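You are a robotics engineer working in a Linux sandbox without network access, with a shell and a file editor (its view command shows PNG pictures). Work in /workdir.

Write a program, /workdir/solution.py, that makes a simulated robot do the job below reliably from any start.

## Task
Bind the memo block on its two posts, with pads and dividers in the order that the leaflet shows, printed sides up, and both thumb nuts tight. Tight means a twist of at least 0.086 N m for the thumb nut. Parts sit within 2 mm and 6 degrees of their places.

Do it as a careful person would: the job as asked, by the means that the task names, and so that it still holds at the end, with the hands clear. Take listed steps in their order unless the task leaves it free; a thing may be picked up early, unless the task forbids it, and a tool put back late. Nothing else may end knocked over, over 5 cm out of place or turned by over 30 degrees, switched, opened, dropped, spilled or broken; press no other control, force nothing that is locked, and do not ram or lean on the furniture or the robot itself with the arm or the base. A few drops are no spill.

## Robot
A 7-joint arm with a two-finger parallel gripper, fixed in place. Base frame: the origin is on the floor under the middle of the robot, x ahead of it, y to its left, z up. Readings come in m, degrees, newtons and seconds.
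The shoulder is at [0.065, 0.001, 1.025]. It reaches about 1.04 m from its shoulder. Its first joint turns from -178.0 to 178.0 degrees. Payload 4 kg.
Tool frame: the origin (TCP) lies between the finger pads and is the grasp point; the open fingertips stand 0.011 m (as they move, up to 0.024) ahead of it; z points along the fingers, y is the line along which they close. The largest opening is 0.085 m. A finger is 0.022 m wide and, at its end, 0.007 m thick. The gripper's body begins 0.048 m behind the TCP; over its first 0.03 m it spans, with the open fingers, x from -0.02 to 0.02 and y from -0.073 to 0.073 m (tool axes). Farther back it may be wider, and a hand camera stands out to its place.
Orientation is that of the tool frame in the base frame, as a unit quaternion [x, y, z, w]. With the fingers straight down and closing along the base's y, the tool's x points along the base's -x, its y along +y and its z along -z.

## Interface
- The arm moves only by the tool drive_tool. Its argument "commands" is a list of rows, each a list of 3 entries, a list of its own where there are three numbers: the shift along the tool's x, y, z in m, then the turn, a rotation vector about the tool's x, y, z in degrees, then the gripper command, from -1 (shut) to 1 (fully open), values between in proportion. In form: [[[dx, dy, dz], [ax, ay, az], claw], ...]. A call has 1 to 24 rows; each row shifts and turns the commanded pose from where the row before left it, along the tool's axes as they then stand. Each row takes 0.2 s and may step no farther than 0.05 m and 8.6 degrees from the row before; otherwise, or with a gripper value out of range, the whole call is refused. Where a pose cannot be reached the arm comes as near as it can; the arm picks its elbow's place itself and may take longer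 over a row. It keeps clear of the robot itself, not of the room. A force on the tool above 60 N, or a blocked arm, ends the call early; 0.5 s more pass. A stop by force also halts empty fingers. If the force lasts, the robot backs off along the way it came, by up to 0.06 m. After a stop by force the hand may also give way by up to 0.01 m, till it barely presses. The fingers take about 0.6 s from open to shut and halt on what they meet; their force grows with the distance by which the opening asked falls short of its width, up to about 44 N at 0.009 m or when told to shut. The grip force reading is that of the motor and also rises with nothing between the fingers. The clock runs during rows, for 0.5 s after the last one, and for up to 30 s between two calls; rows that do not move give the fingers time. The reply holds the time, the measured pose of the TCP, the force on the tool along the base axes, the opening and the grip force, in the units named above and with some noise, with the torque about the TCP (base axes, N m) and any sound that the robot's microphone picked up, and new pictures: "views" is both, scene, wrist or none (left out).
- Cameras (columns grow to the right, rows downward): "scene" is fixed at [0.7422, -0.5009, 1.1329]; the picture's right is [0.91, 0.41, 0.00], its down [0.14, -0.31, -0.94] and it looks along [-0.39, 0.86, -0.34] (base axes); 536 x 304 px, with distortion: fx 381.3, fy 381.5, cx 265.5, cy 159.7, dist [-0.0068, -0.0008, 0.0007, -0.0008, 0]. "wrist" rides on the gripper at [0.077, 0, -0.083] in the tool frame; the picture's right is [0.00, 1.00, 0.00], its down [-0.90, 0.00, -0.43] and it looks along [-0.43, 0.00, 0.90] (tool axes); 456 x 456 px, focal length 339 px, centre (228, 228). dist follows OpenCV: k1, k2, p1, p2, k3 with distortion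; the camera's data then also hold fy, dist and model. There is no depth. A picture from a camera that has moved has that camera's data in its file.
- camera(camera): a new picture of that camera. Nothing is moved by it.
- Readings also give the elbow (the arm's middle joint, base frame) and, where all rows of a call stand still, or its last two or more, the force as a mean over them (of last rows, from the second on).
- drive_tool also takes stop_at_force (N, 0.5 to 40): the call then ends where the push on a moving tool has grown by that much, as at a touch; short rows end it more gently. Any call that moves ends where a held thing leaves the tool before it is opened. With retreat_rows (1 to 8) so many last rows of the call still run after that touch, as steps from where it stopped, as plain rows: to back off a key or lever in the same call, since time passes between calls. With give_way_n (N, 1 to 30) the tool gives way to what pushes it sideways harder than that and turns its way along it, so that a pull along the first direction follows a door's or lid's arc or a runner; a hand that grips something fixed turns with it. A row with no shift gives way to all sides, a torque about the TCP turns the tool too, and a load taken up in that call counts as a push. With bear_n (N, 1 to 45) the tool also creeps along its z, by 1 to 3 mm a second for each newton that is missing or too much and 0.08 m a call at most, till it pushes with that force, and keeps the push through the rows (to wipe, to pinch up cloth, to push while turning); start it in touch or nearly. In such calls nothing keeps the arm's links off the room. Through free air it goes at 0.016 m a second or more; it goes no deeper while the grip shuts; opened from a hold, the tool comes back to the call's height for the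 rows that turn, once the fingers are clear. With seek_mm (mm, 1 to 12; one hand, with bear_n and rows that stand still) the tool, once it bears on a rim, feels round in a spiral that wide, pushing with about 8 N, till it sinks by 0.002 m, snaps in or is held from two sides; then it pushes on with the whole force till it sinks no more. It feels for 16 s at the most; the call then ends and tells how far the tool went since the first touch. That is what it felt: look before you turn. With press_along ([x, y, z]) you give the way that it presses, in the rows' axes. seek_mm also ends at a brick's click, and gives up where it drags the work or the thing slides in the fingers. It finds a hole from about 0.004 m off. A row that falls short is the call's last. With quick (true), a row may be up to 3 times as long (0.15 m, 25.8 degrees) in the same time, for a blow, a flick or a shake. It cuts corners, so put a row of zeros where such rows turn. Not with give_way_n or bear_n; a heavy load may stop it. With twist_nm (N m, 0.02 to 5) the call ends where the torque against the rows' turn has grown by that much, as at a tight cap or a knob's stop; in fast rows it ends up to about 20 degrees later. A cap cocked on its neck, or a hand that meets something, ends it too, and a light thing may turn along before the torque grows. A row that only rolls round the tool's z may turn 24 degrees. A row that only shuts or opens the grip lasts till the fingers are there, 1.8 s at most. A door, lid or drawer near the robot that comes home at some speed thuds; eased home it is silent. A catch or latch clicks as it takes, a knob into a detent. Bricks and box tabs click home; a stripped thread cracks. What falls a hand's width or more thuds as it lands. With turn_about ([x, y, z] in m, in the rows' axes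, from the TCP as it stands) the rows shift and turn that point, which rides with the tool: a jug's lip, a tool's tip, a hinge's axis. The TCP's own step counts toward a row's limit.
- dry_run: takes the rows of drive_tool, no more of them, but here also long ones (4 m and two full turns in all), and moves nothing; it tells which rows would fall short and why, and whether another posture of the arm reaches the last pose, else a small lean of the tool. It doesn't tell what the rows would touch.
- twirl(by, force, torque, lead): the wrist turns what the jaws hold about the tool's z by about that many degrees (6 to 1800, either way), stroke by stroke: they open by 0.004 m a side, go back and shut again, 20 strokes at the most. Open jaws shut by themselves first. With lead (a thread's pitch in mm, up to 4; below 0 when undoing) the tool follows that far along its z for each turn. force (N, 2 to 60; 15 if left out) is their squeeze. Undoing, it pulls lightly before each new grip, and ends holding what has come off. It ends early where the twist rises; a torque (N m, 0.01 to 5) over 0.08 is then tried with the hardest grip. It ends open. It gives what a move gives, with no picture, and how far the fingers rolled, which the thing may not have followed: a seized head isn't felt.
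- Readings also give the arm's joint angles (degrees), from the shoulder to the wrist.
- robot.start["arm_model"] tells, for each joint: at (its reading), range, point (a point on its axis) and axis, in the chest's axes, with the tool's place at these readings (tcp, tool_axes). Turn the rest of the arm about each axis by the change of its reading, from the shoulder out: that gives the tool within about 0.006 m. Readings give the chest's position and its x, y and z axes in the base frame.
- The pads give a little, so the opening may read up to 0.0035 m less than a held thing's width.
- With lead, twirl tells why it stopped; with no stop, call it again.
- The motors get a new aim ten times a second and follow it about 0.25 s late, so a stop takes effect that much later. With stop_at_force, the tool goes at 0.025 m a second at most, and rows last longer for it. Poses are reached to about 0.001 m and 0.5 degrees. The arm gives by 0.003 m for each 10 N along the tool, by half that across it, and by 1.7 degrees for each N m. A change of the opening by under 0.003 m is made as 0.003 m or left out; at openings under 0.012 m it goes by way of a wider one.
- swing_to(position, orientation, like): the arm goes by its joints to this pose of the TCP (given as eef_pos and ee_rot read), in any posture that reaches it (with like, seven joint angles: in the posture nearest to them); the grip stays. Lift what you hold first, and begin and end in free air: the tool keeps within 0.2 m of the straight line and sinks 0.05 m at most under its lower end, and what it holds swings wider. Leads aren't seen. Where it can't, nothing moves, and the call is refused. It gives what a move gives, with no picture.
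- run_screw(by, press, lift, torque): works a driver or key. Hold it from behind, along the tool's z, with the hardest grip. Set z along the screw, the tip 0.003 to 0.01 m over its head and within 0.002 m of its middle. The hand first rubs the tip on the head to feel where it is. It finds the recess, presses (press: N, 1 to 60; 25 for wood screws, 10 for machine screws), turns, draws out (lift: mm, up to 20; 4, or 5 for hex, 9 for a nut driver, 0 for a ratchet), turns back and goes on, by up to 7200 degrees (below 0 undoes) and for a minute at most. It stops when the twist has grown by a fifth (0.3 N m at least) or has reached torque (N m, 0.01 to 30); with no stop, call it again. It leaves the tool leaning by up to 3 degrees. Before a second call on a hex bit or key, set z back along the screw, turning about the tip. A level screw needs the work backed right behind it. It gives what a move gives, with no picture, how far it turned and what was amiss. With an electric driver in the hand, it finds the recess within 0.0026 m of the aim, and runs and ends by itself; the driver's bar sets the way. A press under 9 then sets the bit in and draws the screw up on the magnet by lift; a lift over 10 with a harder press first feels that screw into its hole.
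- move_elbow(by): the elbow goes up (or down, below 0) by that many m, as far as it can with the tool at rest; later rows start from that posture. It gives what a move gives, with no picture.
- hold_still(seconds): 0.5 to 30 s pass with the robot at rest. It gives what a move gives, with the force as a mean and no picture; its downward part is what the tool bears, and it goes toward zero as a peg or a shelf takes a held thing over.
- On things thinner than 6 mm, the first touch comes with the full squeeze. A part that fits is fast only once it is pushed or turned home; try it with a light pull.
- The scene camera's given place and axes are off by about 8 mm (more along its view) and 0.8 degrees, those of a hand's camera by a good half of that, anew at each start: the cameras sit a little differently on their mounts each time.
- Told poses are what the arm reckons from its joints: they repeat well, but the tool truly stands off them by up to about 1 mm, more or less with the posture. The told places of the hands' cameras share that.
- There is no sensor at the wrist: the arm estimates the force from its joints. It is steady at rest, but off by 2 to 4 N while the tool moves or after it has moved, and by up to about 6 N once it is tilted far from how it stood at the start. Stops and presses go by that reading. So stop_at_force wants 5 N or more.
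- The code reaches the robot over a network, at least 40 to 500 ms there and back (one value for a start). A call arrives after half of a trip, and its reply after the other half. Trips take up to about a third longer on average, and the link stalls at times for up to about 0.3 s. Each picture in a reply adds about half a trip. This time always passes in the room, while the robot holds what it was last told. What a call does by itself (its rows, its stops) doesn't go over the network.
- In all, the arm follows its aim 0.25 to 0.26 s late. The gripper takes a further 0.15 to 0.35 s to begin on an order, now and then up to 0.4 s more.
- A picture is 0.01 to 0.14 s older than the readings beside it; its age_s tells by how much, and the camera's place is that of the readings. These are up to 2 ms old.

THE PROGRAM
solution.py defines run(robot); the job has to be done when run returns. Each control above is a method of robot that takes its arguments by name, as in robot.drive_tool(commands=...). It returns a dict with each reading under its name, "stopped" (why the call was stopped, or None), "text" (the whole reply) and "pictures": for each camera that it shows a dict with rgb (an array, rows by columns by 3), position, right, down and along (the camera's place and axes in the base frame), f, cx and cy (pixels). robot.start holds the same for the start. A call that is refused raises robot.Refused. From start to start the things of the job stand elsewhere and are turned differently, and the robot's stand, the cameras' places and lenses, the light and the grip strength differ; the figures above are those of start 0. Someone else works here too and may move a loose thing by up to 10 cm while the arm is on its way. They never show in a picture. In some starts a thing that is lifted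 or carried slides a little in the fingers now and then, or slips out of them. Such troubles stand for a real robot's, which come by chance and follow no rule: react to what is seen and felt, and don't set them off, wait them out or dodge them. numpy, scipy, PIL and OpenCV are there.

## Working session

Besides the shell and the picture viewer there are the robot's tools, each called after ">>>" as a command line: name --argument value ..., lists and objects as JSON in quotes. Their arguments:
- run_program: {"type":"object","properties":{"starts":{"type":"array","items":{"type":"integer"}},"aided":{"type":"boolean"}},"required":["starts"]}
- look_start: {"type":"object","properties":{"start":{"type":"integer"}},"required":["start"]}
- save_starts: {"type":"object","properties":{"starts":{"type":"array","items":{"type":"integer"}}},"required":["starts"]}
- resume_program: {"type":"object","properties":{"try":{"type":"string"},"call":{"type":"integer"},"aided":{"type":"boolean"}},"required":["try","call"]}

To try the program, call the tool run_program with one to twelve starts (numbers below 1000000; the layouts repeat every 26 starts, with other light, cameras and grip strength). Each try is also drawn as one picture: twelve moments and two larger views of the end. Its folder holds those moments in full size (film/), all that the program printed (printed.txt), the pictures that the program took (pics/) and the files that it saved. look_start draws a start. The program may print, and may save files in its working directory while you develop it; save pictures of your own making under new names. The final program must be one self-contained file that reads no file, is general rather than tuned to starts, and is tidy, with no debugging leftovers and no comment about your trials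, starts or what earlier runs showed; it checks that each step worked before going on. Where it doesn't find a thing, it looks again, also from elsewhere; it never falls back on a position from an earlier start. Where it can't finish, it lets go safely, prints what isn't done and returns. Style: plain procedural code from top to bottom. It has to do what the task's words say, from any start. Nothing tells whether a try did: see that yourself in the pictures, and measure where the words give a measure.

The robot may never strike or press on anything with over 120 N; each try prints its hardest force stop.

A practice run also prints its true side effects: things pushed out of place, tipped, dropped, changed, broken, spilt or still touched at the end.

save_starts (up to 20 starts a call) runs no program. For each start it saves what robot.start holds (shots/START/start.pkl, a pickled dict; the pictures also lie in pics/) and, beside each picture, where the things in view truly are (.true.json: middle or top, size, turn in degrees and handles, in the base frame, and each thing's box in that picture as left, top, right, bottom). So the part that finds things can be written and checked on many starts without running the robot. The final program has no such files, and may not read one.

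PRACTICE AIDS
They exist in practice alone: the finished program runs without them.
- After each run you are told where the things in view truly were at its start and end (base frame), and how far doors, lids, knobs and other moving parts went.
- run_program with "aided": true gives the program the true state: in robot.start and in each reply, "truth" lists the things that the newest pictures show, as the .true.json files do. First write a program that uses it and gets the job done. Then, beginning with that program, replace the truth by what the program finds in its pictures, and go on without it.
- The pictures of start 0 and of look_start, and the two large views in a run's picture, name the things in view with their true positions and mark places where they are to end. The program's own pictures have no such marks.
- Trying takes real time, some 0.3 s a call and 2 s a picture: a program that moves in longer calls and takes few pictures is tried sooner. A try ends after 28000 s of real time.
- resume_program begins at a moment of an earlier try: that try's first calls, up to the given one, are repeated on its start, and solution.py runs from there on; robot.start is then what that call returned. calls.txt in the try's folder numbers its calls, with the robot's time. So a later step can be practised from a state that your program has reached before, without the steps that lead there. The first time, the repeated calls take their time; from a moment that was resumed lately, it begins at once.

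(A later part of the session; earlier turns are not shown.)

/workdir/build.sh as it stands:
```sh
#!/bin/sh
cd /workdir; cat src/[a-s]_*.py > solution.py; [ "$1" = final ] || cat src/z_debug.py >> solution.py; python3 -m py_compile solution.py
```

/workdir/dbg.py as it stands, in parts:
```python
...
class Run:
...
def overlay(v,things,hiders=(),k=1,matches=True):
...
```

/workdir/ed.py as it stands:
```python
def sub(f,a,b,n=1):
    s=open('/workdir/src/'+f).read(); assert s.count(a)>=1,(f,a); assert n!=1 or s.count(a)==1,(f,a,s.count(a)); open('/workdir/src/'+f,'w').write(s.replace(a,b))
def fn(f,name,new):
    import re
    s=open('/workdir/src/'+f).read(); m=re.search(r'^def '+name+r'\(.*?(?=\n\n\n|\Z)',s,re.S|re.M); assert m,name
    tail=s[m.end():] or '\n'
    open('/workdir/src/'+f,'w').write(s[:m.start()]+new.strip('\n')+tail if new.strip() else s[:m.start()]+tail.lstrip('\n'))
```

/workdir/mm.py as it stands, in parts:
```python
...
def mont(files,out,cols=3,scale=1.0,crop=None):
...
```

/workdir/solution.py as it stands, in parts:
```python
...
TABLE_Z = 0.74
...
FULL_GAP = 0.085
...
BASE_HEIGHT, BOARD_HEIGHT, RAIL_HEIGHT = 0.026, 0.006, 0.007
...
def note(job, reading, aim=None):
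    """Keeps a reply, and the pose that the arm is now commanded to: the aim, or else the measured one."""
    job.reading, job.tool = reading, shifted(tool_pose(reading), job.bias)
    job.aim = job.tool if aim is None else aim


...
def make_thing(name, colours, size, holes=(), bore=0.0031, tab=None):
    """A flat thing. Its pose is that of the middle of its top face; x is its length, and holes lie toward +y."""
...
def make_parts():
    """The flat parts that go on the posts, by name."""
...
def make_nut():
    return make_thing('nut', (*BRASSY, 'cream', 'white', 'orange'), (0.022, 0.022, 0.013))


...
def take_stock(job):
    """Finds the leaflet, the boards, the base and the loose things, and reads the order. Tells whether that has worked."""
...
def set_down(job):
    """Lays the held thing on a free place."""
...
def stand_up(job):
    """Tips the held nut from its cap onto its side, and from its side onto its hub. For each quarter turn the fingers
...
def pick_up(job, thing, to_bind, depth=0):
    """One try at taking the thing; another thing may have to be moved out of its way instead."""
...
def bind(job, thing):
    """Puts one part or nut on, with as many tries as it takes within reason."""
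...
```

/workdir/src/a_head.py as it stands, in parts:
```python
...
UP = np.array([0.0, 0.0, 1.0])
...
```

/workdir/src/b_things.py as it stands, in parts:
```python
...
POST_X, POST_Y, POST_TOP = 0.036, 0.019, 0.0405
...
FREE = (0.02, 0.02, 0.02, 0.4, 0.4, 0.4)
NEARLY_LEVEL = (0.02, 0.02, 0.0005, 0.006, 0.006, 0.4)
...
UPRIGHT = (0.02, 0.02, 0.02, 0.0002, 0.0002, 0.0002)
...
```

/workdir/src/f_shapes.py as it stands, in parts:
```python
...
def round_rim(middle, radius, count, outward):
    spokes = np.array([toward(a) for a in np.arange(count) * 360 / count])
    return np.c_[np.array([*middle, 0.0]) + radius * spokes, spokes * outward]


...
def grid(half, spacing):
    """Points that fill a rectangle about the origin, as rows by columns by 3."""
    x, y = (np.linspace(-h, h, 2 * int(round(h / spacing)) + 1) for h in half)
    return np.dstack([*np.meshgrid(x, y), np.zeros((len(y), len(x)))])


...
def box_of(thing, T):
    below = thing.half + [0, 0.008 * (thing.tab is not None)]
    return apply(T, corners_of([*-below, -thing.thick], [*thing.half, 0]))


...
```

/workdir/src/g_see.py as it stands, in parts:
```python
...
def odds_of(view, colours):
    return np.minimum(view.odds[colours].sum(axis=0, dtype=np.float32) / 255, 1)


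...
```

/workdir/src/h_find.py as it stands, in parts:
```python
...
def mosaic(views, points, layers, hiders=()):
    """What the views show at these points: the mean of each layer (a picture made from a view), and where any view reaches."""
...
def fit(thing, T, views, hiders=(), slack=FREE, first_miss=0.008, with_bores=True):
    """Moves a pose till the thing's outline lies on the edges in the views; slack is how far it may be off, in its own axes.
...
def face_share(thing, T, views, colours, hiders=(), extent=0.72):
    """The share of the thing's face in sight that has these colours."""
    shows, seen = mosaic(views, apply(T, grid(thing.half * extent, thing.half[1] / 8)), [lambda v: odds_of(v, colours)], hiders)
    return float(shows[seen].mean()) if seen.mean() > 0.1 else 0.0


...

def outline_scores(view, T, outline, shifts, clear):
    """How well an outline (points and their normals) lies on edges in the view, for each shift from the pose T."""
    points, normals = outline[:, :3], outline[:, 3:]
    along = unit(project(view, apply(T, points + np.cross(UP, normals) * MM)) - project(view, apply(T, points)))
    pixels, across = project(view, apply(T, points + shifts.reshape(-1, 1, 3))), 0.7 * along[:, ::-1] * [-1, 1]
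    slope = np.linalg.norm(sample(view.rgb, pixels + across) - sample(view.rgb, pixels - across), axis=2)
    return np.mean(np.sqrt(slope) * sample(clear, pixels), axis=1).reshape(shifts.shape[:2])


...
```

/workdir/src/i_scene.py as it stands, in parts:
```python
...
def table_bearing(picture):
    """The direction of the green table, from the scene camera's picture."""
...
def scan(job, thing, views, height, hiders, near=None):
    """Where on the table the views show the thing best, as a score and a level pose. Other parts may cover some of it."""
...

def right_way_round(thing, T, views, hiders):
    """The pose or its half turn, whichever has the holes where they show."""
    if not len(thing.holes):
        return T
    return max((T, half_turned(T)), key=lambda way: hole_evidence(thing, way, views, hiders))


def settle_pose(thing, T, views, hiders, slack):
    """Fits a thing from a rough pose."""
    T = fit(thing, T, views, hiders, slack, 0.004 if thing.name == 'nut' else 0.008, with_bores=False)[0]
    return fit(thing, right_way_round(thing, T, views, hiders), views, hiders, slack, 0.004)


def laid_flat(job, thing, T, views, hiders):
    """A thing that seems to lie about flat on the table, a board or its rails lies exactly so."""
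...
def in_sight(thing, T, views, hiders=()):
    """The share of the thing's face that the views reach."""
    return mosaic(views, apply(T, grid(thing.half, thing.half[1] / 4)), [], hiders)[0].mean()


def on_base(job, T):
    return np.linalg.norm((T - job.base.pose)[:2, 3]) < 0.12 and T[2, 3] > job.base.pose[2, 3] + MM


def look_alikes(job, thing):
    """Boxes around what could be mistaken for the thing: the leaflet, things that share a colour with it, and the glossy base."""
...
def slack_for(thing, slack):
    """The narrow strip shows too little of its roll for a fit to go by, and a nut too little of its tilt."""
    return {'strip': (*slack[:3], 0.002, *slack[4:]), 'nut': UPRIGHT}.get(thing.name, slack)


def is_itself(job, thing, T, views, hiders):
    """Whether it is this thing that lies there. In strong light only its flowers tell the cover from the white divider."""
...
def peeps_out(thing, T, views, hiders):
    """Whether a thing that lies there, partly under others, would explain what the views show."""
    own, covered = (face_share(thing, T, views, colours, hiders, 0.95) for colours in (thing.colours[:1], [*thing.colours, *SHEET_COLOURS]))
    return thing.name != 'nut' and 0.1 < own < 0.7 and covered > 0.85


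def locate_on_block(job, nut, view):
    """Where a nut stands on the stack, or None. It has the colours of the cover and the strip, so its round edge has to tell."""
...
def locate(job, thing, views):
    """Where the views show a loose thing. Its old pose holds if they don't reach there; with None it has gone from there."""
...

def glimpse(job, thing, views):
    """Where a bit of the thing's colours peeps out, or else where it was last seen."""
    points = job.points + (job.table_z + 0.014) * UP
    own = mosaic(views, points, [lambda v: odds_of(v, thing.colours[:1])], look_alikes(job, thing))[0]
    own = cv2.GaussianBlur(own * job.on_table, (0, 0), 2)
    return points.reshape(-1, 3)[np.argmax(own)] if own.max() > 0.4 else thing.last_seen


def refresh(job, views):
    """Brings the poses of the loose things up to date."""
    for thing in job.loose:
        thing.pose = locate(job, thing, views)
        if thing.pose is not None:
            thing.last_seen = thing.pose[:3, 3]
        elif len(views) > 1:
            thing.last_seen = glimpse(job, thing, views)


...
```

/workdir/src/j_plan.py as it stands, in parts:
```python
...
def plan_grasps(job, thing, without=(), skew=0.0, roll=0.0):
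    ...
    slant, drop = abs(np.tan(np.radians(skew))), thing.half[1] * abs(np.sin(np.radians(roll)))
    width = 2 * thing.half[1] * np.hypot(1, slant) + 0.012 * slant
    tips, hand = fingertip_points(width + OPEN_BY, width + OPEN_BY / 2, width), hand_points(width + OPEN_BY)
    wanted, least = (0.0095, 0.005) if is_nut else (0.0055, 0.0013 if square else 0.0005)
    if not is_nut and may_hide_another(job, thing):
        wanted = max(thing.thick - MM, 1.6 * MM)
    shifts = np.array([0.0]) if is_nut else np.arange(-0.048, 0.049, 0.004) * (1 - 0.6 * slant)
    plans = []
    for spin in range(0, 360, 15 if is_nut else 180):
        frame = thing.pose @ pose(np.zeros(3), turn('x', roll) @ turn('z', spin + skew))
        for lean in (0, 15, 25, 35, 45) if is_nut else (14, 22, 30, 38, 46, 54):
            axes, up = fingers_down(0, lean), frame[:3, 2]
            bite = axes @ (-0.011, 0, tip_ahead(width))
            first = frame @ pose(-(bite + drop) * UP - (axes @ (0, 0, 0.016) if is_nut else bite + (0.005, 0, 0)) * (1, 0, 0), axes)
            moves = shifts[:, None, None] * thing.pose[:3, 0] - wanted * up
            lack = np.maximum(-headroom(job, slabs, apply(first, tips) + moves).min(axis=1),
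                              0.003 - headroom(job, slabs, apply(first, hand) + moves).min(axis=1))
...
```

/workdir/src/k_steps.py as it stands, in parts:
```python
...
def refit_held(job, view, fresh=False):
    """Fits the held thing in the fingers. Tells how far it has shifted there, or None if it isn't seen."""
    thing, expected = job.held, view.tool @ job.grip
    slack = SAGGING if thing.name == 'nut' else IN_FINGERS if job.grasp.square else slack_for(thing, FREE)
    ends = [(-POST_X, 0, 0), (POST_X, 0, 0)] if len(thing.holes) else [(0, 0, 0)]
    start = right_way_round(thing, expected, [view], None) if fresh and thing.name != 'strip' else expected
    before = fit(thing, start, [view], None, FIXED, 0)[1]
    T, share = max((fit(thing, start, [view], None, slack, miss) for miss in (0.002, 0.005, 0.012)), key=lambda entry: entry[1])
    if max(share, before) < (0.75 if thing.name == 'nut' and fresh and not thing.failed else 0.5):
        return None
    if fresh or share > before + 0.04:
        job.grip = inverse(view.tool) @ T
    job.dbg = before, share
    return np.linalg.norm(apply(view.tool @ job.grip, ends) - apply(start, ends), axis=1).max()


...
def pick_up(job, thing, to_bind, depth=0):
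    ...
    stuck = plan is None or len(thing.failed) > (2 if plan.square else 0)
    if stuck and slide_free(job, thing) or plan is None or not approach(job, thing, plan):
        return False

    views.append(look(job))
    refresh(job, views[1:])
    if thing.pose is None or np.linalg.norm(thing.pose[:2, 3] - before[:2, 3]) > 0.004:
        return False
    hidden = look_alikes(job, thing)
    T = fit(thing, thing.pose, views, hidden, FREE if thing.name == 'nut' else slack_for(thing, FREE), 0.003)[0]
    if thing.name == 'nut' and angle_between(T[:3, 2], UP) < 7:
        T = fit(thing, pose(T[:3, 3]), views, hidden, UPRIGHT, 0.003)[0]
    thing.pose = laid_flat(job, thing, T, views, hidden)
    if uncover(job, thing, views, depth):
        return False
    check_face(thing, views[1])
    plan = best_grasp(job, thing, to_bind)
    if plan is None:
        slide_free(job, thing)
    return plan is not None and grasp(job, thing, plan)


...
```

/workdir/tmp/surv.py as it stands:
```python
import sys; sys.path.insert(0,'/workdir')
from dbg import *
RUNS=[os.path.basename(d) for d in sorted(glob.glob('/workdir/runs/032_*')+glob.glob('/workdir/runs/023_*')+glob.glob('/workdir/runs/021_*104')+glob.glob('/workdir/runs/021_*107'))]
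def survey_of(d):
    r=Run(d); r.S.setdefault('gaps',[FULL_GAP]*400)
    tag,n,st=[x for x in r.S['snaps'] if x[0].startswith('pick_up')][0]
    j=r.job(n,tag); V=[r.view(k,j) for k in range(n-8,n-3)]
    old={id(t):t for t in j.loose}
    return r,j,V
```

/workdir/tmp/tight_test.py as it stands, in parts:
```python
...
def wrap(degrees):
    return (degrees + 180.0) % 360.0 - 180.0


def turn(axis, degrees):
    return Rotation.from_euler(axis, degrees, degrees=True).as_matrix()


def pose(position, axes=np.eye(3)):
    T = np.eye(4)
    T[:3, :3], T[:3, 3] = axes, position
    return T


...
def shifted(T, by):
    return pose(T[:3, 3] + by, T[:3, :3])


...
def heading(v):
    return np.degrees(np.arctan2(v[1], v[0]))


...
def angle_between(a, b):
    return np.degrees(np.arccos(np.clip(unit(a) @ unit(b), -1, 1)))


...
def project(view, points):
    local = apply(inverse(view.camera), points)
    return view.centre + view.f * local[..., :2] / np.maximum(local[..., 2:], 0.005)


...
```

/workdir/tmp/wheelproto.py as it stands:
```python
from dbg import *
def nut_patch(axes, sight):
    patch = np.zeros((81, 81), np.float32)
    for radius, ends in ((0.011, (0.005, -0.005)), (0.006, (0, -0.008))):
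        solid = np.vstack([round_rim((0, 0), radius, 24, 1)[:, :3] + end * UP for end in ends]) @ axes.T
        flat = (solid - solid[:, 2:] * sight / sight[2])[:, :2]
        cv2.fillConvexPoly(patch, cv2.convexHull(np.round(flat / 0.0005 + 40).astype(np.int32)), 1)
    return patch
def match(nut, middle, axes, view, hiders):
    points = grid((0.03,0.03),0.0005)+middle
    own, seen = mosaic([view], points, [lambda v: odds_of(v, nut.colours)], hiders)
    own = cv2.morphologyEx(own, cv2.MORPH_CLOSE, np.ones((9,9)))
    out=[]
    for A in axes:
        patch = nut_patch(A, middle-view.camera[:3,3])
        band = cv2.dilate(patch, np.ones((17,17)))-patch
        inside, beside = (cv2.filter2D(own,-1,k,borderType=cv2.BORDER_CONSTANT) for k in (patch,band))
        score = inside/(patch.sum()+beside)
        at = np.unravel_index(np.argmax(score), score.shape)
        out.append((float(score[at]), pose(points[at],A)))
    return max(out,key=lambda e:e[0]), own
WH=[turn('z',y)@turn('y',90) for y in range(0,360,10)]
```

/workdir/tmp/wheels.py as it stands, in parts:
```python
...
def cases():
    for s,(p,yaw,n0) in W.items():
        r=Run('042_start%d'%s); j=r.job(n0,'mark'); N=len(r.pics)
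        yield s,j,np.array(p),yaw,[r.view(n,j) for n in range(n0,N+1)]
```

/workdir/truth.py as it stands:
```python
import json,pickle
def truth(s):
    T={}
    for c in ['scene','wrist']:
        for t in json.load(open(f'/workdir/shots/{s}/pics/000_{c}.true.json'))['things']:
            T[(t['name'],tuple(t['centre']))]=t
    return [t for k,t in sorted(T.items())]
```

```bash
cd /workdir; cp -r src /tmp/src_before_wheel; cat tmp/surv2.py; python3 - <<'P'
from ed import *
sub('h_find.py','''def outline_scores(''','''def nut_patch(axes, sight):
    """The patch that a nut with these axes covers on the level plane through its middle, in steps of half a millimetre."""
    patch = np.zeros((81, 81), np.float32)
    for radius, ends in ((0.011, (0.005, -0.005)), (0.006, (0, -0.008))):
        solid = np.vstack([round_rim((0, 0), radius, 24, 1)[:, :3] + end * UP for end in ends]) @ axes.T
        flat = (solid - solid[:, 2:] * sight / sight[2])[:, :2]
        cv2.fillConvexPoly(patch, cv2.convexHull(np.round(flat / 0.0005 + 40).astype(np.int32)), 1)
    return patch


def side_pose(nut, middle, view, hiders):
    """If the nut near this point lies on its side like a wheel: a level pose with x along its axis. Otherwise None."""
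    points, found = grid((0.03, 0.03), 0.0005) + middle, []
    own = cv2.morphologyEx(mosaic([view], points, [lambda v: odds_of(v, nut.colours)], hiders)[0], cv2.MORPH_CLOSE, np.ones((9, 9)))
    for axes in [np.eye(3)] + [turn('z', yaw) @ turn('y', 90) for yaw in range(0, 360, 10)]:
        patch = nut_patch(axes, middle - view.camera[:3, 3])
        inside, around = (cv2.filter2D(own, -1, area, borderType=cv2.BORDER_CONSTANT) for area in (patch, cv2.dilate(patch, np.ones((17, 17)))))
        overlap = inside / (patch.sum() + around - inside)
        found.append((overlap.max(), pose(points.reshape(-1, 3)[np.argmax(overlap)], turn('z', heading(axes[:, 2])))))
    overlap, T = max(found[1:], key=lambda entry: entry[0])
    return T if overlap > max(0.6, found[0][0] + 0.08) else None


def outline_scores(''')
fn('i_scene.py','locate','''
def locate_nut(job, nut, views):
    """Where the views show a loose nut. Only a steep view tells well whether it lies on its side."""
    old, hidden = nut.pose, look_alikes(job, nut)
    if old is not None and on_base(job, old):
        return locate_on_block(job, nut, views[-1]) if in_sight(nut, old, views[-1:]) > 0.9 else old
    score, T = scan_again(job, nut, views, hidden)
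    if score < 0.33:
        return None if old is not None and in_sight(nut, old, views, hidden) > 0.98 else old
    seen, unmoved = in_sight(nut, T, views, hidden), old is not None and np.linalg.norm((old - T)[:2, 3]) < 0.02
    if seen < (0.5 if old is None else 0.98):
        return old
    slant, view = min(((angle_between(view.camera[:3, 3] - T[:3, 3], UP) + 90 * (1 - in_sight(nut, T, [view], hidden)), view)
                       for view in views), key=lambda entry: entry[0])
    if slant < 22 or not unmoved:
        wheel = side_pose(nut, np.array([*T[:2, 3], job.table_z + 0.015]), view, hidden)
        nut.on_side = wheel is not None
        if nut.on_side:
            return wheel
    T, share = max((settle_pose(nut, start, views, hidden, UPRIGHT) for start in [T] + [old] * bool(unmoved)), key=lambda entry: entry[1])
    nut.share = share
    upright = not nut.on_side and share > (0.5 if seen > 0.98 else 0.7) and 0.004 < T[2, 3] - job.table_z < 0.1
    return laid_flat(job, nut, T, views, hidden) if upright else old


def locate_part(job, part, views):
    """Where the views show a loose part."""
    old, hidden = part.pose, look_alikes(job, part)
    expected = old is not None and in_sight(part, old, views, hidden) > 0.6
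    for _ in range(3):
        score, T = scan_again(job, part, views, hidden)
        if score < (0.12 if expected or old is None else 0.55):
            break
        seen, unmoved = in_sight(part, T, views, hidden), old is not None and np.linalg.norm((old - T)[:2, 3]) < 0.02
        if seen < 0.75 and unmoved:
            return old
        plain = face_share(part, T, views, part.colours, hidden) * seen > (0.45 if part.name == 'cover' else 0.65)
        T, share = max((settle_pose(part, start, views, hidden, slack_for(part, FREE if plain else NEARLY_LEVEL))
                        for start in [T] + [old] * bool(unmoved)), key=lambda entry: entry[1])
        part.share = share
        if share > 0.2 and T[2, 3] < job.base.pose[2, 3] + POST_TOP + 0.03 and is_itself(job, part, T, views, hidden):
            return laid_flat(job, part, T, views, hidden)
        hidden.append(box_of(part, T))
    return None if expected and not peeps_out(part, old, views, look_alikes(job, part)) else old
''')
sub('i_scene.py','''def right_way_round(''','''def scan_again(job, thing, views, hiders):
    """Scans for a loose thing near its old pose, or all over the table if it has none."""
    if thing.pose is None:
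        return scan(job, thing, views, job.table_z + 0.014, hiders)
    return scan(job, thing, views, thing.pose[2, 3], hiders, thing.pose[:3, 3])


def right_way_round(''')
sub('i_scene.py',"return thing.name != 'nut' and 0.1 < own","return 0.1 < own")
sub('i_scene.py','''    """Brings the poses of the loose things up to date."""
    for thing in job.loose:
        thing.pose = locate(job, thing, views)''','''    """Brings the poses of the loose things up to date. A pose holds if the views don't reach there; with None the thing has gone."""
    for thing in job.loose:
        thing.pose = (locate_nut if thing.name == 'nut' else locate_part)(job, thing, views)''')
sub('j_plan.py',"for spin in range(0, 360, 15 if is_nut else 180):","for spin in range(0, 360, 15 if is_nut and not thing.on_side else 180):")
sub('k_steps.py','''    thing, expected = job.held, view.tool @ job.grip
''','''    thing, expected = job.held, view.tool @ job.grip
    if thing.on_side:
        return 0.0
''')
sub('k_steps.py','''    hidden = look_alikes(job, thing)
    T = fit(thing, thing.pose, views, hidden, FREE if thing.name == 'nut' else slack_for(thing, FREE), 0.003)[0]
    if thing.name == 'nut' and angle_between(T[:3, 2], UP) < 7:
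        T = fit(thing, pose(T[:3, 3]), views, hidden, UPRIGHT, 0.003)[0]
    thing.pose = laid_flat(job, thing, T, views, hidden)
''','''    thing.pose = thing.pose if thing.on_side else exact_pose(job, thing, views)
''')
sub('i_scene.py','''def glimpse(''','''def exact_pose(job, thing, views):
    """The pose of a loose thing from close views that look at it from different sides."""
    hidden = look_alikes(job, thing)
    T = fit(thing, thing.pose, views, hidden, FREE if thing.name == 'nut' else slack_for(thing, FREE), 0.003)[0]
    if thing.name == 'nut' and angle_between(T[:3, 2], UP) < 7:
        T = fit(thing, pose(T[:3, 3]), views, hidden, UPRIGHT, 0.003)[0]
    return laid_flat(job, thing, T, views, hidden)


def glimpse(''')
P
grep -n "locate(" -r src tmp/*.py | head; ./build.sh; cat lib.py
```

```text
import sys; sys.path.insert(0,'/workdir/tmp')
from surv import *
from truth import truth
for d in (sys.argv[1:] or RUNS):
    try: r,j,V=survey_of(d)
    except Exception as e: continue
    j.loose=[*make_parts().values(),make_nut(),make_nut()]
    s=int(d.split('start')[1])%26
    tr=data(s)['truth'] if s in STARTS else truth(s)
    refresh(j,V); print(d,end=' ')
    for t in j.loose:
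        c=[np.array(x['centre']) for x in tr if SHORT.get(x['name'])==t.name]
        if t.pose is None: print(t.name,'None',end=' | '); continue
        if not c: print(t.name,'?',end=' | '); continue
        e=min((t.pose[:3,3]-t.thick/2*UP-x for x in c),key=np.linalg.norm)*1000
        if np.linalg.norm(e[:2])>6: print(t.name,e.round(),end=' | ')
    print()
import pickle,glob,time,sys,os
import mm
def load_src(g,names=None):
    for f in sorted(glob.glob('/workdir/src/[a-s]_*.py')):
        exec(compile(open(f).read(),f,'exec'),g)
load_src(globals())
np.set_printoptions(precision=2,suppress=True,linewidth=200)
STARTS=sorted(int(os.path.basename(f)[1:-4]) for f in glob.glob('/workdir/data/d*.pkl'))
def data(s): return pickle.load(open(f'/workdir/data/d{s}.pkl','rb'))
SHORT={'blue paper pad':'blue','green paper pad':'green','yellow paper pad':'yellow','orange paper pad':'orange','pink paper pad':'pink','purple tab divider':'purple','teal tab divider':'teal','red tab divider':'red','white tab divider':'white','floral memo cover':'cover','brass binding strip':'strip','thumb nut':'nut','memo block base':'base'}
def bgr(v): return np.clip(v.rgb[...,::-1],0,255).astype(np.uint8).copy()
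```

```bash
cd /workdir; sed -i "s/        if t.pose is None: print(t.name,'None',end=' | '); continue/        if t.on_side: print('WHEEL',end=' ')\n&/" tmp/surv2.py; (timeout 570 python3 tmp/surv2.py > tmp/surv2.out 2>&1 &) ; python3 - <<'P'
from dbg import *
from tmp.wheels import cases
for s,j,p,yaw,vs in cases():
    for t in j.loose: t.on_side=getattr(t,'on_side',False)
    nut=min([t for t in j.loose if t.name=='nut' and t.pose is not None],key=lambda t:np.linalg.norm(t.pose[:3,3]-p))
    keep=nut.pose
    for name,old,views in [('look',keep,vs[:1]),('look33 lost',None,vs[1:2]),('moved',shifted(keep,[.04,0.02,0]),vs[:1]),('survey lost',None,vs[6:]),('approach',keep,vs[2:3])]:
        nut.pose=old; nut.on_side=name=='approach'
        sc=scan_again(j,nut,views,look_alikes(j,nut))[0]
        T=locate_nut(j,nut,views)
        print(s,name,'score %.2f'%sc,nut.on_side,None if T is None else (((T[:3,3]-p)*1000).round(1),round(wrap(2*(heading(T[:3,0])-yaw))/2)))
P
```

```text
136 look score 0.54 True (array([-1.6,  1.1,  3.6]), 4)
136 look33 lost score 0.51 True (array([-2.1,  1.6,  3.6]), 4)
136 moved score 0.54 True (array([-1.6,  1.1,  3.6]), 4)
136 survey lost score 0.61 True (array([-1.6,  1.1,  3.6]), -6)
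136 approach score 0.73 True (array([ 2.9, -1.9,  1.6]), -16)
142 look score 0.54 True (array([ 0. , -2.2,  4. ]), 5)
142 look33 lost score 0.53 True (array([ 0.5, -2.2,  4. ]), 5)
142 moved score 0.54 True (array([ 0. , -2.2,  4. ]), 5)
142 survey lost score 0.58 True (array([0. , 0.3, 4. ]), -15)
142 approach score 0.74 True (array([-0.5,  2.3,  2. ]), -45)
125 look score 0.52 True (array([ 0.1, -0.8,  4.5]), 0)
125 look33 lost score 0.48 True (array([ 0.1, -0.8,  4.5]), 0)
125 moved score 0.52 True (array([ 0.1, -0.8,  4.5]), 0)
125 survey lost score 0.41 True (array([ 2.6, -1.3,  4.5]), -80)
125 approach score 0.74 True (array([0.6, 2.2, 2.5]), -30)
131 look score 0.55 True (array([-0.2,  0.5,  4.6]), 0)
131 look33 lost score 0.57 True (array([-0.2,  0.5,  4.6]), 0)
131 moved score 0.55 True (array([-0.2,  0.5,  4.6]), 0)
131 survey lost score 0.76 True (array([ 0.8, -2. ,  4.6]), 10)
131 approach score 0.74 True (array([ 2.8, -2. ,  2.6]), -15)
145 look score 0.57 True (array([-1. , -1. , -1.9]), -5)
145 look33 lost score 0.61 True (array([-1. , -0.5, -1.9]), 5)
145 moved score 0.57 True (array([-1. , -1. , -1.9]), -5)
145 survey lost score 0.67 False (array([ 0.3,  1.1, -3.9]), -82)
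145 approach score 0.70 True (array([0.5, 3. , 2. ]), -30)
```

```bash
cd /workdir; python3 - <<'P'
from ed import *
sub('i_scene.py','if score < 0.33:','if score < 0.4:')
P
cat > tmp/wheel_test.py <<'P'

def screw_on(job):
    print('READY to screw at view',_NV[0],'clock',round(job.reading['clock'])); set_down(job); return True
def _run(robot):
    parts, nuts = make_parts(), [make_nut(), make_nut()]
    job = Record(robot=robot, gap=FULL_GAP, bias=np.zeros(3), mount=np.zeros(6), green=None, table_z=TABLE_Z, held=None, stack=[], nuts_on=[],
                 loose=[*parts.values(), *nuts], bearing=table_bearing(robot.start['pictures']['scene']),
                 leaflet=make_thing('leaflet', ['white', 'grey'], (0.42, 0.3, 0.001)),
                 base=make_thing('base', ['grey', 'white', 'cream'], (0.1391, 0.0734, BASE_HEIGHT)))
    note(job, robot.start); _J[0]=job
    take_stock(job)
    nut=nuts[0]
    if not any(nut.pose is not None and pick_up(job,nut,True) for _ in range(3)): return
    nut.on_side=True; stand_up(job)
    print('WHEEL',nut.pose[:3,3],'from view',_NV[0]+1); nut.pose=None
    print(bind(job,nut))
P
./build.sh; cat tmp/wheel_test.py >> solution.py; sleep 200; cat tmp/surv2.out
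```

```text
021_start104 
021_start107 
023_start105 
023_start108 
023_start109 
023_start112 
023_start116 
023_start118 
023_start123 
023_start129 
032_start106 
032_start110 
032_start111 
032_start113 
032_start114 
032_start116 
032_start118 
032_start123 
```

>>> run_program --starts '[136,142,125,131]'

```text
start 136: the program ran to its end; ended at 259 s after 134 calls; force stops 0; side effects: none; picture: runs/043_start136/film.png
truly, at the start (base frame, m): memo block base middle [0.466, 0.306, 0.773], turned 178.0 degrees; blue paper pad middle [0.075, 0.486, 0.746], turned 130.0 degrees; purple tab divider middle [0.715, 0.181, 0.754], turned -47.0 degrees; green paper pad middle [0.2, 0.546, 0.753], turned 69.0 degrees; teal tab divider middle [0.397, 0.499, 0.754], turned -45.0 degrees; yellow paper pad middle [0.646, 0.207, 0.755], turned 30.0 degrees; red tab divider middle [0.267, 0.368, 0.754], turned -45.0 degrees; orange paper pad middle [0.293, 0.607, 0.755], turned -45.0 degrees; white tab divider middle [0.817, 0.071, 0.754], turned -47.0 degrees; pink paper pad middle [0.385, 0.661, 0.742], turned 132.0 degrees; floral memo cover middle [0.851, 0.002, 0.752], turned -162.0 degrees; brass binding strip middle [0.685, -0.052, 0.754], turned -47.0 degrees; thumb nut middle [0.477, 0.153, 0.746], turned -173.0 degrees; thumb nut middle [0.734, -0.048, 0.752], turned -56.0 degrees; pad board middle [0.281, 0.489, 0.746], turned -45.0 degrees
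truly, at the end (base frame, m): memo block base middle [0.466, 0.306, 0.773], turned 178.0 degrees; blue paper pad middle [0.075, 0.486, 0.746], turned 130.0 degrees; purple tab divider middle [0.715, 0.181, 0.754], turned -47.0 degrees; green paper pad middle [0.2, 0.546, 0.753], turned 69.0 degrees; teal tab divider middle [0.397, 0.499, 0.754], turned -45.0 degrees; yellow paper pad middle [0.646, 0.207, 0.755], turned 30.0 degrees; red tab divider middle [0.267, 0.368, 0.754], turned -45.0 degrees; orange paper pad middle [0.293, 0.607, 0.755], turned -45.0 degrees; white tab divider middle [0.817, 0.071, 0.754], turned -47.0 degrees; floral memo cover middle [0.851, 0.002, 0.752], turned -162.0 degrees; brass binding strip middle [0.685, -0.052, 0.754], turned -47.0 degrees; thumb nut middle [0.535, 0.163, 0.746], turned 175.0 degrees; thumb nut middle [0.734, -0.048, 0.752], turned -56.0 degrees; cover board middle [0.702, 0.066, 0.746], turned -47.0 degrees; memo block leaflet middle [0.657, 0.483, 0.873], turned -44.0 degrees; pad board middle [0.281, 0.489, 0.746], turned -45.0 degrees
WHEEL [0.53 0.15 0.75] from view 13
READY to screw at view 22 clock 250
True
stack 0 nuts 1 views 23 cpu 37

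start 142: the program ran to its end; ended at 297 s after 157 calls; force stops 0; side effects: none; picture: runs/043_start142/film.png
truly, at the start (base frame, m): memo block base middle [0.555, 0.416, 0.773], turned -24.0 degrees; blue paper pad middle [0.345, 0.845, 0.742], turned 110.0 degrees; purple tab divider middle [0.711, 0.326, 0.754], turned -45.0 degrees; green paper pad middle [0.089, 0.676, 0.752], turned 160.0 degrees; teal tab divider middle [0.376, 0.636, 0.754], turned -49.0 degrees; yellow paper pad middle [0.793, 0.296, 0.754], turned 123.0 degrees; red tab divider middle [0.238, 0.515, 0.754], turned -49.0 degrees; orange paper pad middle [0.459, 0.537, 0.742], turned -168.0 degrees; white tab divider middle [0.816, 0.22, 0.754], turned -46.0 degrees; pink paper pad middle [0.328, 0.459, 0.751], turned 145.0 degrees; floral memo cover middle [0.778, 0.028, 0.745], turned -160.0 degrees; brass binding strip middle [0.689, 0.092, 0.754], turned -45.0 degrees; thumb nut middle [0.515, 0.202, 0.75], turned 30.0 degrees; thumb nut middle [0.492, 0.267, 0.746], turned 98.0 degrees; pad board middle [0.26, 0.634, 0.746], turned -49.0 degrees
truly, at the end (base frame, m): memo block base middle [0.555, 0.416, 0.773], turned -24.0 degrees; blue paper pad middle [0.345, 0.845, 0.742], turned 110.0 degrees; purple tab divider middle [0.711, 0.326, 0.754], turned -45.0 degrees; green paper pad middle [0.089, 0.676, 0.752], turned 160.0 degrees; teal tab divider middle [0.376, 0.636, 0.754], turned -49.0 degrees; yellow paper pad middle [0.793, 0.296, 0.754], turned 123.0 degrees; red tab divider middle [0.238, 0.515, 0.754], turned -49.0 degrees; orange paper pad middle [0.459, 0.537, 0.742], turned -168.0 degrees; white tab divider middle [0.816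, 0.22, 0.754], turned -46.0 degrees; pink paper pad middle [0.328, 0.459, 0.751], turned 145.0 degrees; floral memo cover middle [0.778, 0.028, 0.745], turned -160.0 degrees; brass binding strip middle [0.689, 0.092, 0.754], turned -45.0 degrees; thumb nut middle [0.515, 0.202, 0.75], turned 30.0 degrees; thumb nut middle [0.459, 0.305, 0.746], turned 65.0 degrees; cover board middle [0.701, 0.21, 0.746], turned -45.0 degrees; memo block leaflet middle [0.677, 0.608, 0.873], turned -45.0 degrees
WHEEL [0.46 0.3  0.75] from view 17
READY to screw at view 30 clock 288
True
stack 0 nuts 1 views 31 cpu 39

start 125: the program ran to its end; ended at 279 s after 154 calls; force stops 0; side effects: none; picture: runs/043_start125/film.png
truly, at the start (base frame, m): memo block base middle [0.409, 0.401, 0.773], turned 117.0 degrees; blue paper pad middle [0.135, 0.448, 0.757], turned -119.0 degrees; purple tab divider middle [0.642, 0.247, 0.754], turned -41.0 degrees; green paper pad middle [0.238, 0.351, 0.751], turned 158.0 degrees; teal tab divider middle [0.304, 0.571, 0.754], turned -45.0 degrees; yellow paper pad middle [0.671, 0.056, 0.755], turned 4.0 degrees; red tab divider middle [0.175, 0.441, 0.754], turned -45.0 degrees; orange paper pad middle [0.313, 0.574, 0.757], turned 131.0 degrees; white tab divider middle [0.755, 0.148, 0.754], turned -41.0 degrees; pink paper pad middle [0.009, 0.616, 0.75], turned 171.0 degrees; floral memo cover middle [0.751, 0.247, 0.745], turned -29.0 degrees; brass binding strip middle [0.635, 0.013, 0.754], turned -41.0 degrees; thumb nut middle [0.498, 0.091, 0.752], turned -75.0 degrees; thumb nut middle [0.384, 0.225, 0.746], turned 159.0 degrees; pad board middle [0.189, 0.562, 0.746], turned -45.0 degrees
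truly, at the end (base frame, m): memo block base middle [0.409, 0.401, 0.773], turned 117.0 degrees; blue paper pad middle [0.135, 0.448, 0.757], turned -119.0 degrees; purple tab divider middle [0.642, 0.247, 0.754], turned -41.0 degrees; green paper pad middle [0.238, 0.351, 0.751], turned 158.0 degrees; teal tab divider middle [0.304, 0.571, 0.754], turned -45.0 degrees; yellow paper pad middle [0.671, 0.056, 0.755], turned 4.0 degrees; red tab divider middle [0.175, 0.441, 0.754], turned -45.0 degrees; orange paper pad middle [0.313, 0.574, 0.757], turned 131.0 degrees; white tab divider middle [0.755, 0.148, 0.754], turned -41.0 degrees; pink paper pad middle [0.009, 0.616, 0.75], turned 171.0 degrees; floral memo cover middle [0.751, 0.247, 0.745], turned -29.0 degrees; brass binding strip middle [0.635, 0.013, 0.754], turned -41.0 degrees; thumb nut middle [0.498, 0.091, 0.752], turned -75.0 degrees; thumb nut middle [0.484, 0.265, 0.746], turned 165.0 degrees; cover board middle [0.64, 0.131, 0.746], turned -41.0 degrees; memo block leaflet middle [0.613, 0.528, 0.873], turned -47.0 degrees
WHEEL [0.48 0.27 0.75] from view 19
READY to screw at view 28 clock 270
True
stack 0 nuts 1 views 29 cpu 40

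start 131: the program ran to its end; ended at 256 s after 153 calls; force stops 0; side effects: none; picture: runs/043_start131/film.png
truly, at the start (base frame, m): memo block base middle [0.453, 0.47, 0.773], turned 84.0 degrees; blue paper pad middle [0.334, 0.578, 0.755], turned -45.0 degrees; purple tab divider middle [0.695, 0.31, 0.754], turned -42.0 degrees; green paper pad middle [0.087, 0.645, 0.75], turned -57.0 degrees; teal tab divider middle [0.397, 0.64, 0.754], turned -45.0 degrees; yellow paper pad middle [0.566, 0.366, 0.742], turned -75.0 degrees; red tab divider middle [0.267, 0.51, 0.754], turned -45.0 degrees; orange paper pad middle [0.33, 0.779, 0.75], turned -11.0 degrees; white tab divider middle [0.807, 0.21, 0.754], turned -42.0 degrees; pink paper pad middle [0.221, 0.554, 0.757], turned 99.0 degrees; floral memo cover middle [0.792, 0.055, 0.749], turned 142.0 degrees; brass binding strip middle [0.688, 0.076, 0.754], turned -42.0 degrees; thumb nut middle [0.592, 0.094, 0.748], turned 3.0 degrees; thumb nut middle [0.466, 0.301, 0.746], turned 152.0 degrees; pad board middle [0.281, 0.631, 0.746], turned -45.0 degrees
truly, at the end (base frame, m): memo block base middle [0.453, 0.47, 0.773], turned 84.0 degrees; blue paper pad middle [0.334, 0.578, 0.755], turned -45.0 degrees; purple tab divider middle [0.695, 0.31, 0.754], turned -42.0 degrees; green paper pad middle [0.087, 0.645, 0.75], turned -57.0 degrees; teal tab divider middle [0.397, 0.64, 0.754], turned -45.0 degrees; yellow paper pad middle [0.566, 0.366, 0.742], turned -75.0 degrees; red tab divider middle [0.267, 0.51, 0.754], turned -45.0 degrees; orange paper pad middle [0.33, 0.779, 0.75], turned -11.0 degrees; white tab divider middle [0.807, 0.21, 0.754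], turned -42.0 degrees; pink paper pad middle [0.221, 0.554, 0.757], turned 99.0 degrees; floral memo cover middle [0.792, 0.055, 0.749], turned 142.0 degrees; brass binding strip middle [0.688, 0.076, 0.754], turned -42.0 degrees; thumb nut middle [0.592, 0.094, 0.748], turned 3.0 degrees; thumb nut middle [0.479, 0.271, 0.746], turned 29.0 degrees; cover board middle [0.693, 0.194, 0.746], turned -42.0 degrees; memo block leaflet middle [0.695, 0.581, 0.873], turned -48.0 degrees
WHEEL [0.48 0.28 0.75] from view 13
READY to screw at view 25 clock 248
True
stack 0 nuts 1 views 26 cpu 38
```

```bash
cd /workdir; ./build.sh; for s in 136 142 125 131; do echo == $s; grep -n -E "stand_up|bore_contrast|best_grasp|look_for|SHORT|set_down" runs/043_start$s/log.txt | cut -c1-170; done; cat tmp/surv2.out | wc -l
```

```text
== 136
17:   76 v10   best_grasp nut -> plan(spin15 lean0 shift0 depth9.5 cost0.0 roll-3 direct) (475.7 153.2 752.3 y1.8 t0.0) sh1.00
18:   82 v11   best_grasp nut -> plan(spin15 lean0 shift0 depth9.5 cost0.0 roll-4 direct) (475.6 153.3 752.3 y1.0 t0.0) sh0.92
22:  100 v12  stand_up
27:  124 v12  stand_up -> None 
29:  124 v12   look_for nut
30:  128 v13   look_for -> True 
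33:  132 v14   best_grasp nut -> plan(spin180 lean0 shift0 depth9.5 cost0.2 roll-68 direct) (528.9 156.1 754.3 y130.0 t0.0) sh0.92
34:  136 v15   best_grasp nut -> plan(spin180 lean0 shift0 depth9.5 cost0.2 roll-68 direct) (528.9 156.1 754.3 y130.0 t0.0) sh0.88
38:  153 v16  stand_up
43:  172 v16  stand_up -> None 
45:  176 v17   best_grasp nut -> plan(spin15 lean0 shift0 depth9.5 cost0.0 roll-4 direct) (528.2 158.8 754.5 y-0.0 t0.0) sh1.00
46:  181 v18   best_grasp nut -> plan(spin15 lean0 shift0 depth9.5 cost0.0 roll-6 direct) (528.3 158.9 752.3 y-2.1 t0.0) sh0.96
50:  194 v19  bore_contrast  -> 5.69 5.69
51:  194 v19  stand_up
58:  228 v19  stand_up -> None 
60:  232 v20   best_grasp nut -> plan(spin15 lean0 shift0 depth9.5 cost0.0 roll-3 direct) (526.5 160.5 752.3 y0.8 t0.0) sh1.00
61:  237 v21   best_grasp nut -> plan(spin15 lean0 shift0 depth9.5 cost0.0 roll-5 direct) (526.6 160.6 752.3 y-1.2 t0.0) sh0.98
65:  250 v22  bore_contrast  -> 0.89 0.89
66:  250 v22  set_down
67:  250 v22   best_grasp nut -> plan(spin15 lean0 shift0 depth9.5 cost0.0 roll-4 direct) (532.9 162.1 752.3 y0.0 t0.0) sh0.98
71:  259 v23  set_down -> None 
== 142
16:   75 v10   best_grasp nut -> plan(spin30 lean0 shift0 depth9.5 cost0.0 roll-1 direct) (491.7 266.4 752.9 y0.6 t0.0) sh1.00
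17:   82 v11   best_grasp nut -> plan(spin45 lean0 shift0 depth9.5 cost4.0 roll1 INDIRECT) (491.7 266.5 752.5 y-7.9 t7.1) sh0.77
20:   99 v12   set_down
21:   99 v12    best_grasp nut -> plan(spin45 lean0 shift0 depth9.5 cost0.0 roll-5 direct) (467.5 288.3 752.9 y-15.0 t0.0) sh0.77
25:  109 v13   set_down -> None 
28:  112 v14   best_grasp nut -> plan(spin30 lean0 shift0 depth9.5 cost0.0 roll-5 direct) (466.8 288.9 756.1 y0.0 t0.0) sh1.00
29:  116 v15   best_grasp nut -> plan(spin30 lean0 shift0 depth9.5 cost0.0 roll-13 direct) (466.9 288.8 752.9 y-7.6 t0.0) sh0.67
33:  131 v16  stand_up
38:  152 v16  stand_up -> None 
40:  152 v16   look_for nut
41:  156 v17   look_for -> True 
44:  160 v18   best_grasp nut -> plan(spin180 lean0 shift0 depth9.5 cost0.2 roll-67 direct) (456.0 297.3 754.9 y150.0 t0.0) sh0.67
45:  164 v19   best_grasp nut -> plan(spin180 lean0 shift0 depth9.5 cost0.2 roll-67 direct) (456.0 297.3 754.9 y150.0 t0.0) sh0.85
49:  175 v20  stand_up
54:  193 v20  stand_up -> None 
56:  197 v21   best_grasp nut -> plan(spin30 lean0 shift0 depth9.5 cost0.0 roll-7 direct) (453.9 298.9 756.0 y-0.0 t0.0) sh1.00
57:  202 v22   best_grasp nut -> plan(spin30 lean0 shift0 depth9.5 cost0.0 roll-10 direct) (454.0 299.1 752.9 y-2.6 t0.0) sh0.85
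61:  213 v23  bore_contrast  -> 2.55 2.55
62:  213 v23  stand_up
69:  247 v23  stand_up -> None 
71:  251 v24   best_grasp nut -> plan(spin30 lean0 shift0 depth9.5 cost0.0 roll0 direct) (453.3 299.2 752.9 y7.5 t0.0) sh1.00
74:  259 v26   best_grasp nut -> plan(spin30 lean0 shift0 depth9.5 cost0.0 roll-5 direct) (453.3 299.3 758.9 y1.9 t0.0) sh1.00
77:  267 v28   best_grasp nut -> plan(spin30 lean0 shift0 depth9.5 cost0.0 roll-7 direct) (453.2 299.2 756.9 y0.0 t0.0) sh1.00
78:  271 v29   best_grasp nut -> plan(spin30 lean0 shift0 depth9.5 cost0.0 roll-2 direct) (453.3 299.3 752.9 y5.3 t0.0) sh0.79
82:  288 v30  bore_contrast  -> 0.99 0.99
83:  288 v30  set_down
84:  288 v30   best_grasp nut -> plan(spin30 lean0 shift0 depth9.5 cost0.0 roll-7 direct) (459.5 304.3 752.9 y0.0 t0.0) sh0.79
88:  297 v31  set_down -> None 
== 125
2:    1 v0    SHORT stopped in row 2: the arm was blocked (arm near the robot's body); the commanded pose is now the measured one want (-30.2 459.0 1070.0 y180.0 t0.1) at
19:   70 v10   best_grasp nut -> plan(spin30 lean0 shift0 depth9.5 cost0.0 roll-3 direct) (384.3 225.0 753.6 y1.8 t0.0) sh1.00
22:   79 v12   best_grasp nut -> plan(spin30 lean0 shift0 depth9.5 cost0.0 roll-5 direct) (384.5 225.5 757.2 y-0.0 t0.0) sh1.00
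23:   83 v13   best_grasp nut -> plan(spin45 lean0 shift0 depth9.5 cost0.0 roll4 direct) (384.8 225.3 753.6 y-6.1 t0.0) sh0.81
26:   98 v14   set_down
27:   98 v14    best_grasp nut -> plan(spin30 lean0 shift0 depth9.5 cost0.0 roll-2 direct) (484.6 265.2 753.6 y0.0 t0.0) sh0.81
31:  108 v15   set_down -> None 
34:  110 v16   best_grasp nut -> plan(spin30 lean0 shift0 depth9.5 cost0.0 roll5 direct) (483.1 264.2 753.6 y6.9 t0.0) sh1.00
35:  114 v17   best_grasp nut -> plan(spin30 lean0 shift0 depth9.5 cost0.0 roll-3 direct) (483.2 264.2 753.6 y-1.4 t0.0) sh0.83
39:  131 v18  stand_up
44:  151 v18  stand_up -> None 
46:  151 v18   look_for nut
47:  154 v19   look_for -> True 
50:  158 v20   best_grasp nut -> plan(spin180 lean0 shift0 depth9.5 cost0.2 roll58 direct) (480.6 261.7 755.6 y-90.0 t0.0) sh0.83
51:  163 v21   best_grasp nut -> plan(spin180 lean0 shift0 depth9.5 cost0.2 roll58 direct) (480.6 261.7 755.6 y-90.0 t0.0) sh0.83
55:  177 v22  stand_up
60:  195 v22  stand_up -> None 
62:  198 v23   best_grasp nut -> plan(spin30 lean0 shift0 depth9.5 cost0.0 roll7 direct) (484.1 258.7 753.6 y8.2 t0.0) sh1.00
63:  203 v24   best_grasp nut -> plan(spin30 lean0 shift0 depth9.5 cost0.0 roll0 direct) (485.8 260.2 753.6 y1.6 t0.0) sh0.88
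67:  217 v25  bore_contrast  -> 3.01 3.01
68:  217 v25  stand_up
75:  250 v25  stand_up -> None 
77:  253 v26   best_grasp nut -> plan(spin30 lean0 shift0 depth9.5 cost0.0 roll0 direct) (483.4 258.9 753.6 y1.6 t0.0) sh1.00
78:  258 v27   best_grasp nut -> plan(spin30 lean0 shift0 depth9.5 cost0.0 roll6 direct) (483.5 258.8 753.6 y7.0 t0.0) sh0.94
82:  270 v28  bore_contrast  -> 0.98 0.98
83:  270 v28  set_down
84:  270 v28   best_grasp nut -> plan(spin30 lean0 shift0 depth9.5 cost0.0 roll-2 direct) (484.6 265.2 753.6 y0.0 t0.0) sh0.94
88:  279 v29  set_down -> None 
== 131
17:   70 v10   best_grasp nut -> plan(spin30 lean0 shift0 depth9.5 cost0.0 roll-7 direct) (466.7 300.2 753.4 y-0.5 t0.0) sh1.00
18:   76 v11   best_grasp nut -> plan(spin45 lean0 shift0 depth9.5 cost0.0 roll3 direct) (466.7 300.3 753.4 y-5.6 t0.0) sh0.88
22:   87 v12  stand_up
27:  106 v12  stand_up -> None 
29:  106 v12   look_for nut
30:  110 v13   look_for -> True 
33:  113 v14   best_grasp nut -> plan(spin180 lean0 shift0 depth9.5 cost0.2 roll57 direct) (476.3 273.5 755.4 y-90.0 t0.0) sh0.88
34:  117 v15   best_grasp nut -> plan(spin180 lean0 shift0 depth9.5 cost0.2 roll57 direct) (476.3 273.5 755.4 y-90.0 t0.0) sh0.85
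38:  132 v16  stand_up
43:  148 v16  stand_up -> None 
45:  151 v17   best_grasp nut -> plan(spin30 lean0 shift0 depth9.5 cost0.0 roll-2 direct) (480.2 262.9 755.2 y-0.0 t0.0) sh1.00
46:  156 v18   best_grasp nut -> plan(spin30 lean0 shift0 depth9.5 cost0.0 roll-6 direct) (481.8 264.1 753.4 y-4.4 t0.0) sh0.94
50:  164 v19  bore_contrast  -> 4.69 4.69
51:  164 v19  stand_up
58:  194 v19  stand_up -> None 
60:  197 v20   best_grasp nut -> plan(spin0 lean0 shift0 depth9.5 cost0.2 roll-62 direct) (478.3 265.5 755.4 y-30.0 t0.0) sh0.94
61:  201 v21   best_grasp nut -> plan(spin0 lean0 shift0 depth9.5 cost0.2 roll-62 direct) (478.3 265.5 755.4 y-30.0 t0.0) sh0.88
65:  210 v22  stand_up
70:  226 v22  stand_up -> None 
72:  230 v23   best_grasp nut -> plan(spin30 lean0 shift0 depth9.5 cost0.0 roll-5 direct) (473.8 272.9 753.4 y-1.9 t0.0) sh1.00
73:  234 v24   best_grasp nut -> plan(spin30 lean0 shift0 depth9.5 cost0.0 roll-7 direct) (473.9 272.8 753.4 y-3.6 t0.0) sh0.88
77:  248 v25  bore_contrast  -> 1.02 1.02
78:  248 v25  set_down
79:  248 v25   best_grasp nut -> plan(spin30 lean0 shift0 depth9.5 cost0.0 roll-3 direct) (479.8 270.0 753.4 y0.0 t0.0) sh0.88
83:  256 v26  set_down -> None 
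18
```

```bash
cd /workdir; sed -n 70,80p runs/043_start142/log.txt | cut -c1-200; python3 - <<'P'
from dbg import *
ims=[]
for d,ns in (('043_start142',(24,26,28)),('043_start125',(10,))):
  r=Run(d)
  for n in ns:
    j=r.job(n,'best_grasp'); v=r.view(n+1,j)
    nut=min([t for t in j.loose if t.name=='nut' and t.pose is not None],key=lambda t:np.linalg.norm(project(j.view,t.pose[:3,3])-228))
    old=nut.pose; h=look_alikes(j,nut)
    sc,T=scan_again(j,nut,[v],h)
    print(n,old[:3,3]*1000,sc,T[:3,3]*1000,in_sight(nut,T,[v],h))
    F=[settle_pose(nut,s,[v],h,UPRIGHT) for s in (T,old)]
    for f,s in F: print('  ',f[:3,3]*1000,s)
    N=locate_nut(j,nut,[v]); print('   ->',N[:3,3]*1000,nut.on_side)
    c=project(v,old[:3,3]).astype(int); im=overlay(v,[(nut,N)],k=3); ims.append(im[max(c[1]-50,0)*3:(c[1]+50)*3,(c[0]-50)*3:(c[0]+50)*3])
    o=(odds_of(v,nut.colours)*255).astype(np.uint8); ims.append(cv2.cvtColor(cv2.resize(o[c[1]-50:c[1]+50,c[0]-50:c[0]+50],None,fx=3,fy=3),cv2.COLOR_GRAY2BGR))
mm.mont(ims,'tmp/m.png',4,1)
P
```

```text
  247 v23  pick_up nut True
  251 v24   best_grasp nut -> plan(spin30 lean0 shift0 depth9.5 cost0.0 roll0 direct) (453.3 299.2 752.9 y7.5 t0.0) sh1.00
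  256 v25  pick_up -> False gap31.9 F0
  256 v25  pick_up nut True
  259 v26   best_grasp nut -> plan(spin30 lean0 shift0 depth9.5 cost0.0 roll-5 direct) (453.3 299.3 758.9 y1.9 t0.0) sh1.00
  263 v27  pick_up -> False gap31.9 F0
  263 v27  pick_up nut True
  267 v28   best_grasp nut -> plan(spin30 lean0 shift0 depth9.5 cost0.0 roll-7 direct) (453.2 299.2 756.9 y0.0 t0.0) sh1.00
  271 v29   best_grasp nut -> plan(spin30 lean0 shift0 depth9.5 cost0.0 roll-2 direct) (453.3 299.3 752.9 y5.3 t0.0) sh0.79
  283 v29   feel  -> 0.12m  z766.9
  288 v30   refit_held  -> 0.48m (-0.4 0.2 14.1 y30.5 t0.0) gap21.7 F20 sh0.79 0.73
24 [453.31 299.19 752.95] 0.9653178453445435 [455.54 300.25 752.95] 1.0
   [456.72 301.87 759.23] 0.7708333333333334
   [456.7  301.85 759.19] 0.7708333333333334
   -> [456.57 301.77 758.95] False
26 [453.26 299.26 758.95] 0.9671228528022766 [457.54 302.25 758.95] 1.0
   [457.   301.6  759.67] 0.8125
   [456.95 301.56 759.57] 0.8333333333333334
   -> [456.95 301.56 759.57] False
28 [453.2  299.23 756.87] 0.9454688429832458 [457.54 302.25 756.87] 1.0
   [456.61 301.5  759.09] 0.8125
   [456.61 301.49 759.07] 0.7916666666666666
   -> [456.52 301.45 758.95] False
10 [384.27 225.01 753.57] 0.9363253116607666 [386.63 227.19 753.57] 1.0
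   [388.31 227.75 760.15] 0.8958333333333334
   [388.19 227.65 759.9 ] 0.8541666666666666
   -> [388.31 227.75 760.15] False
```

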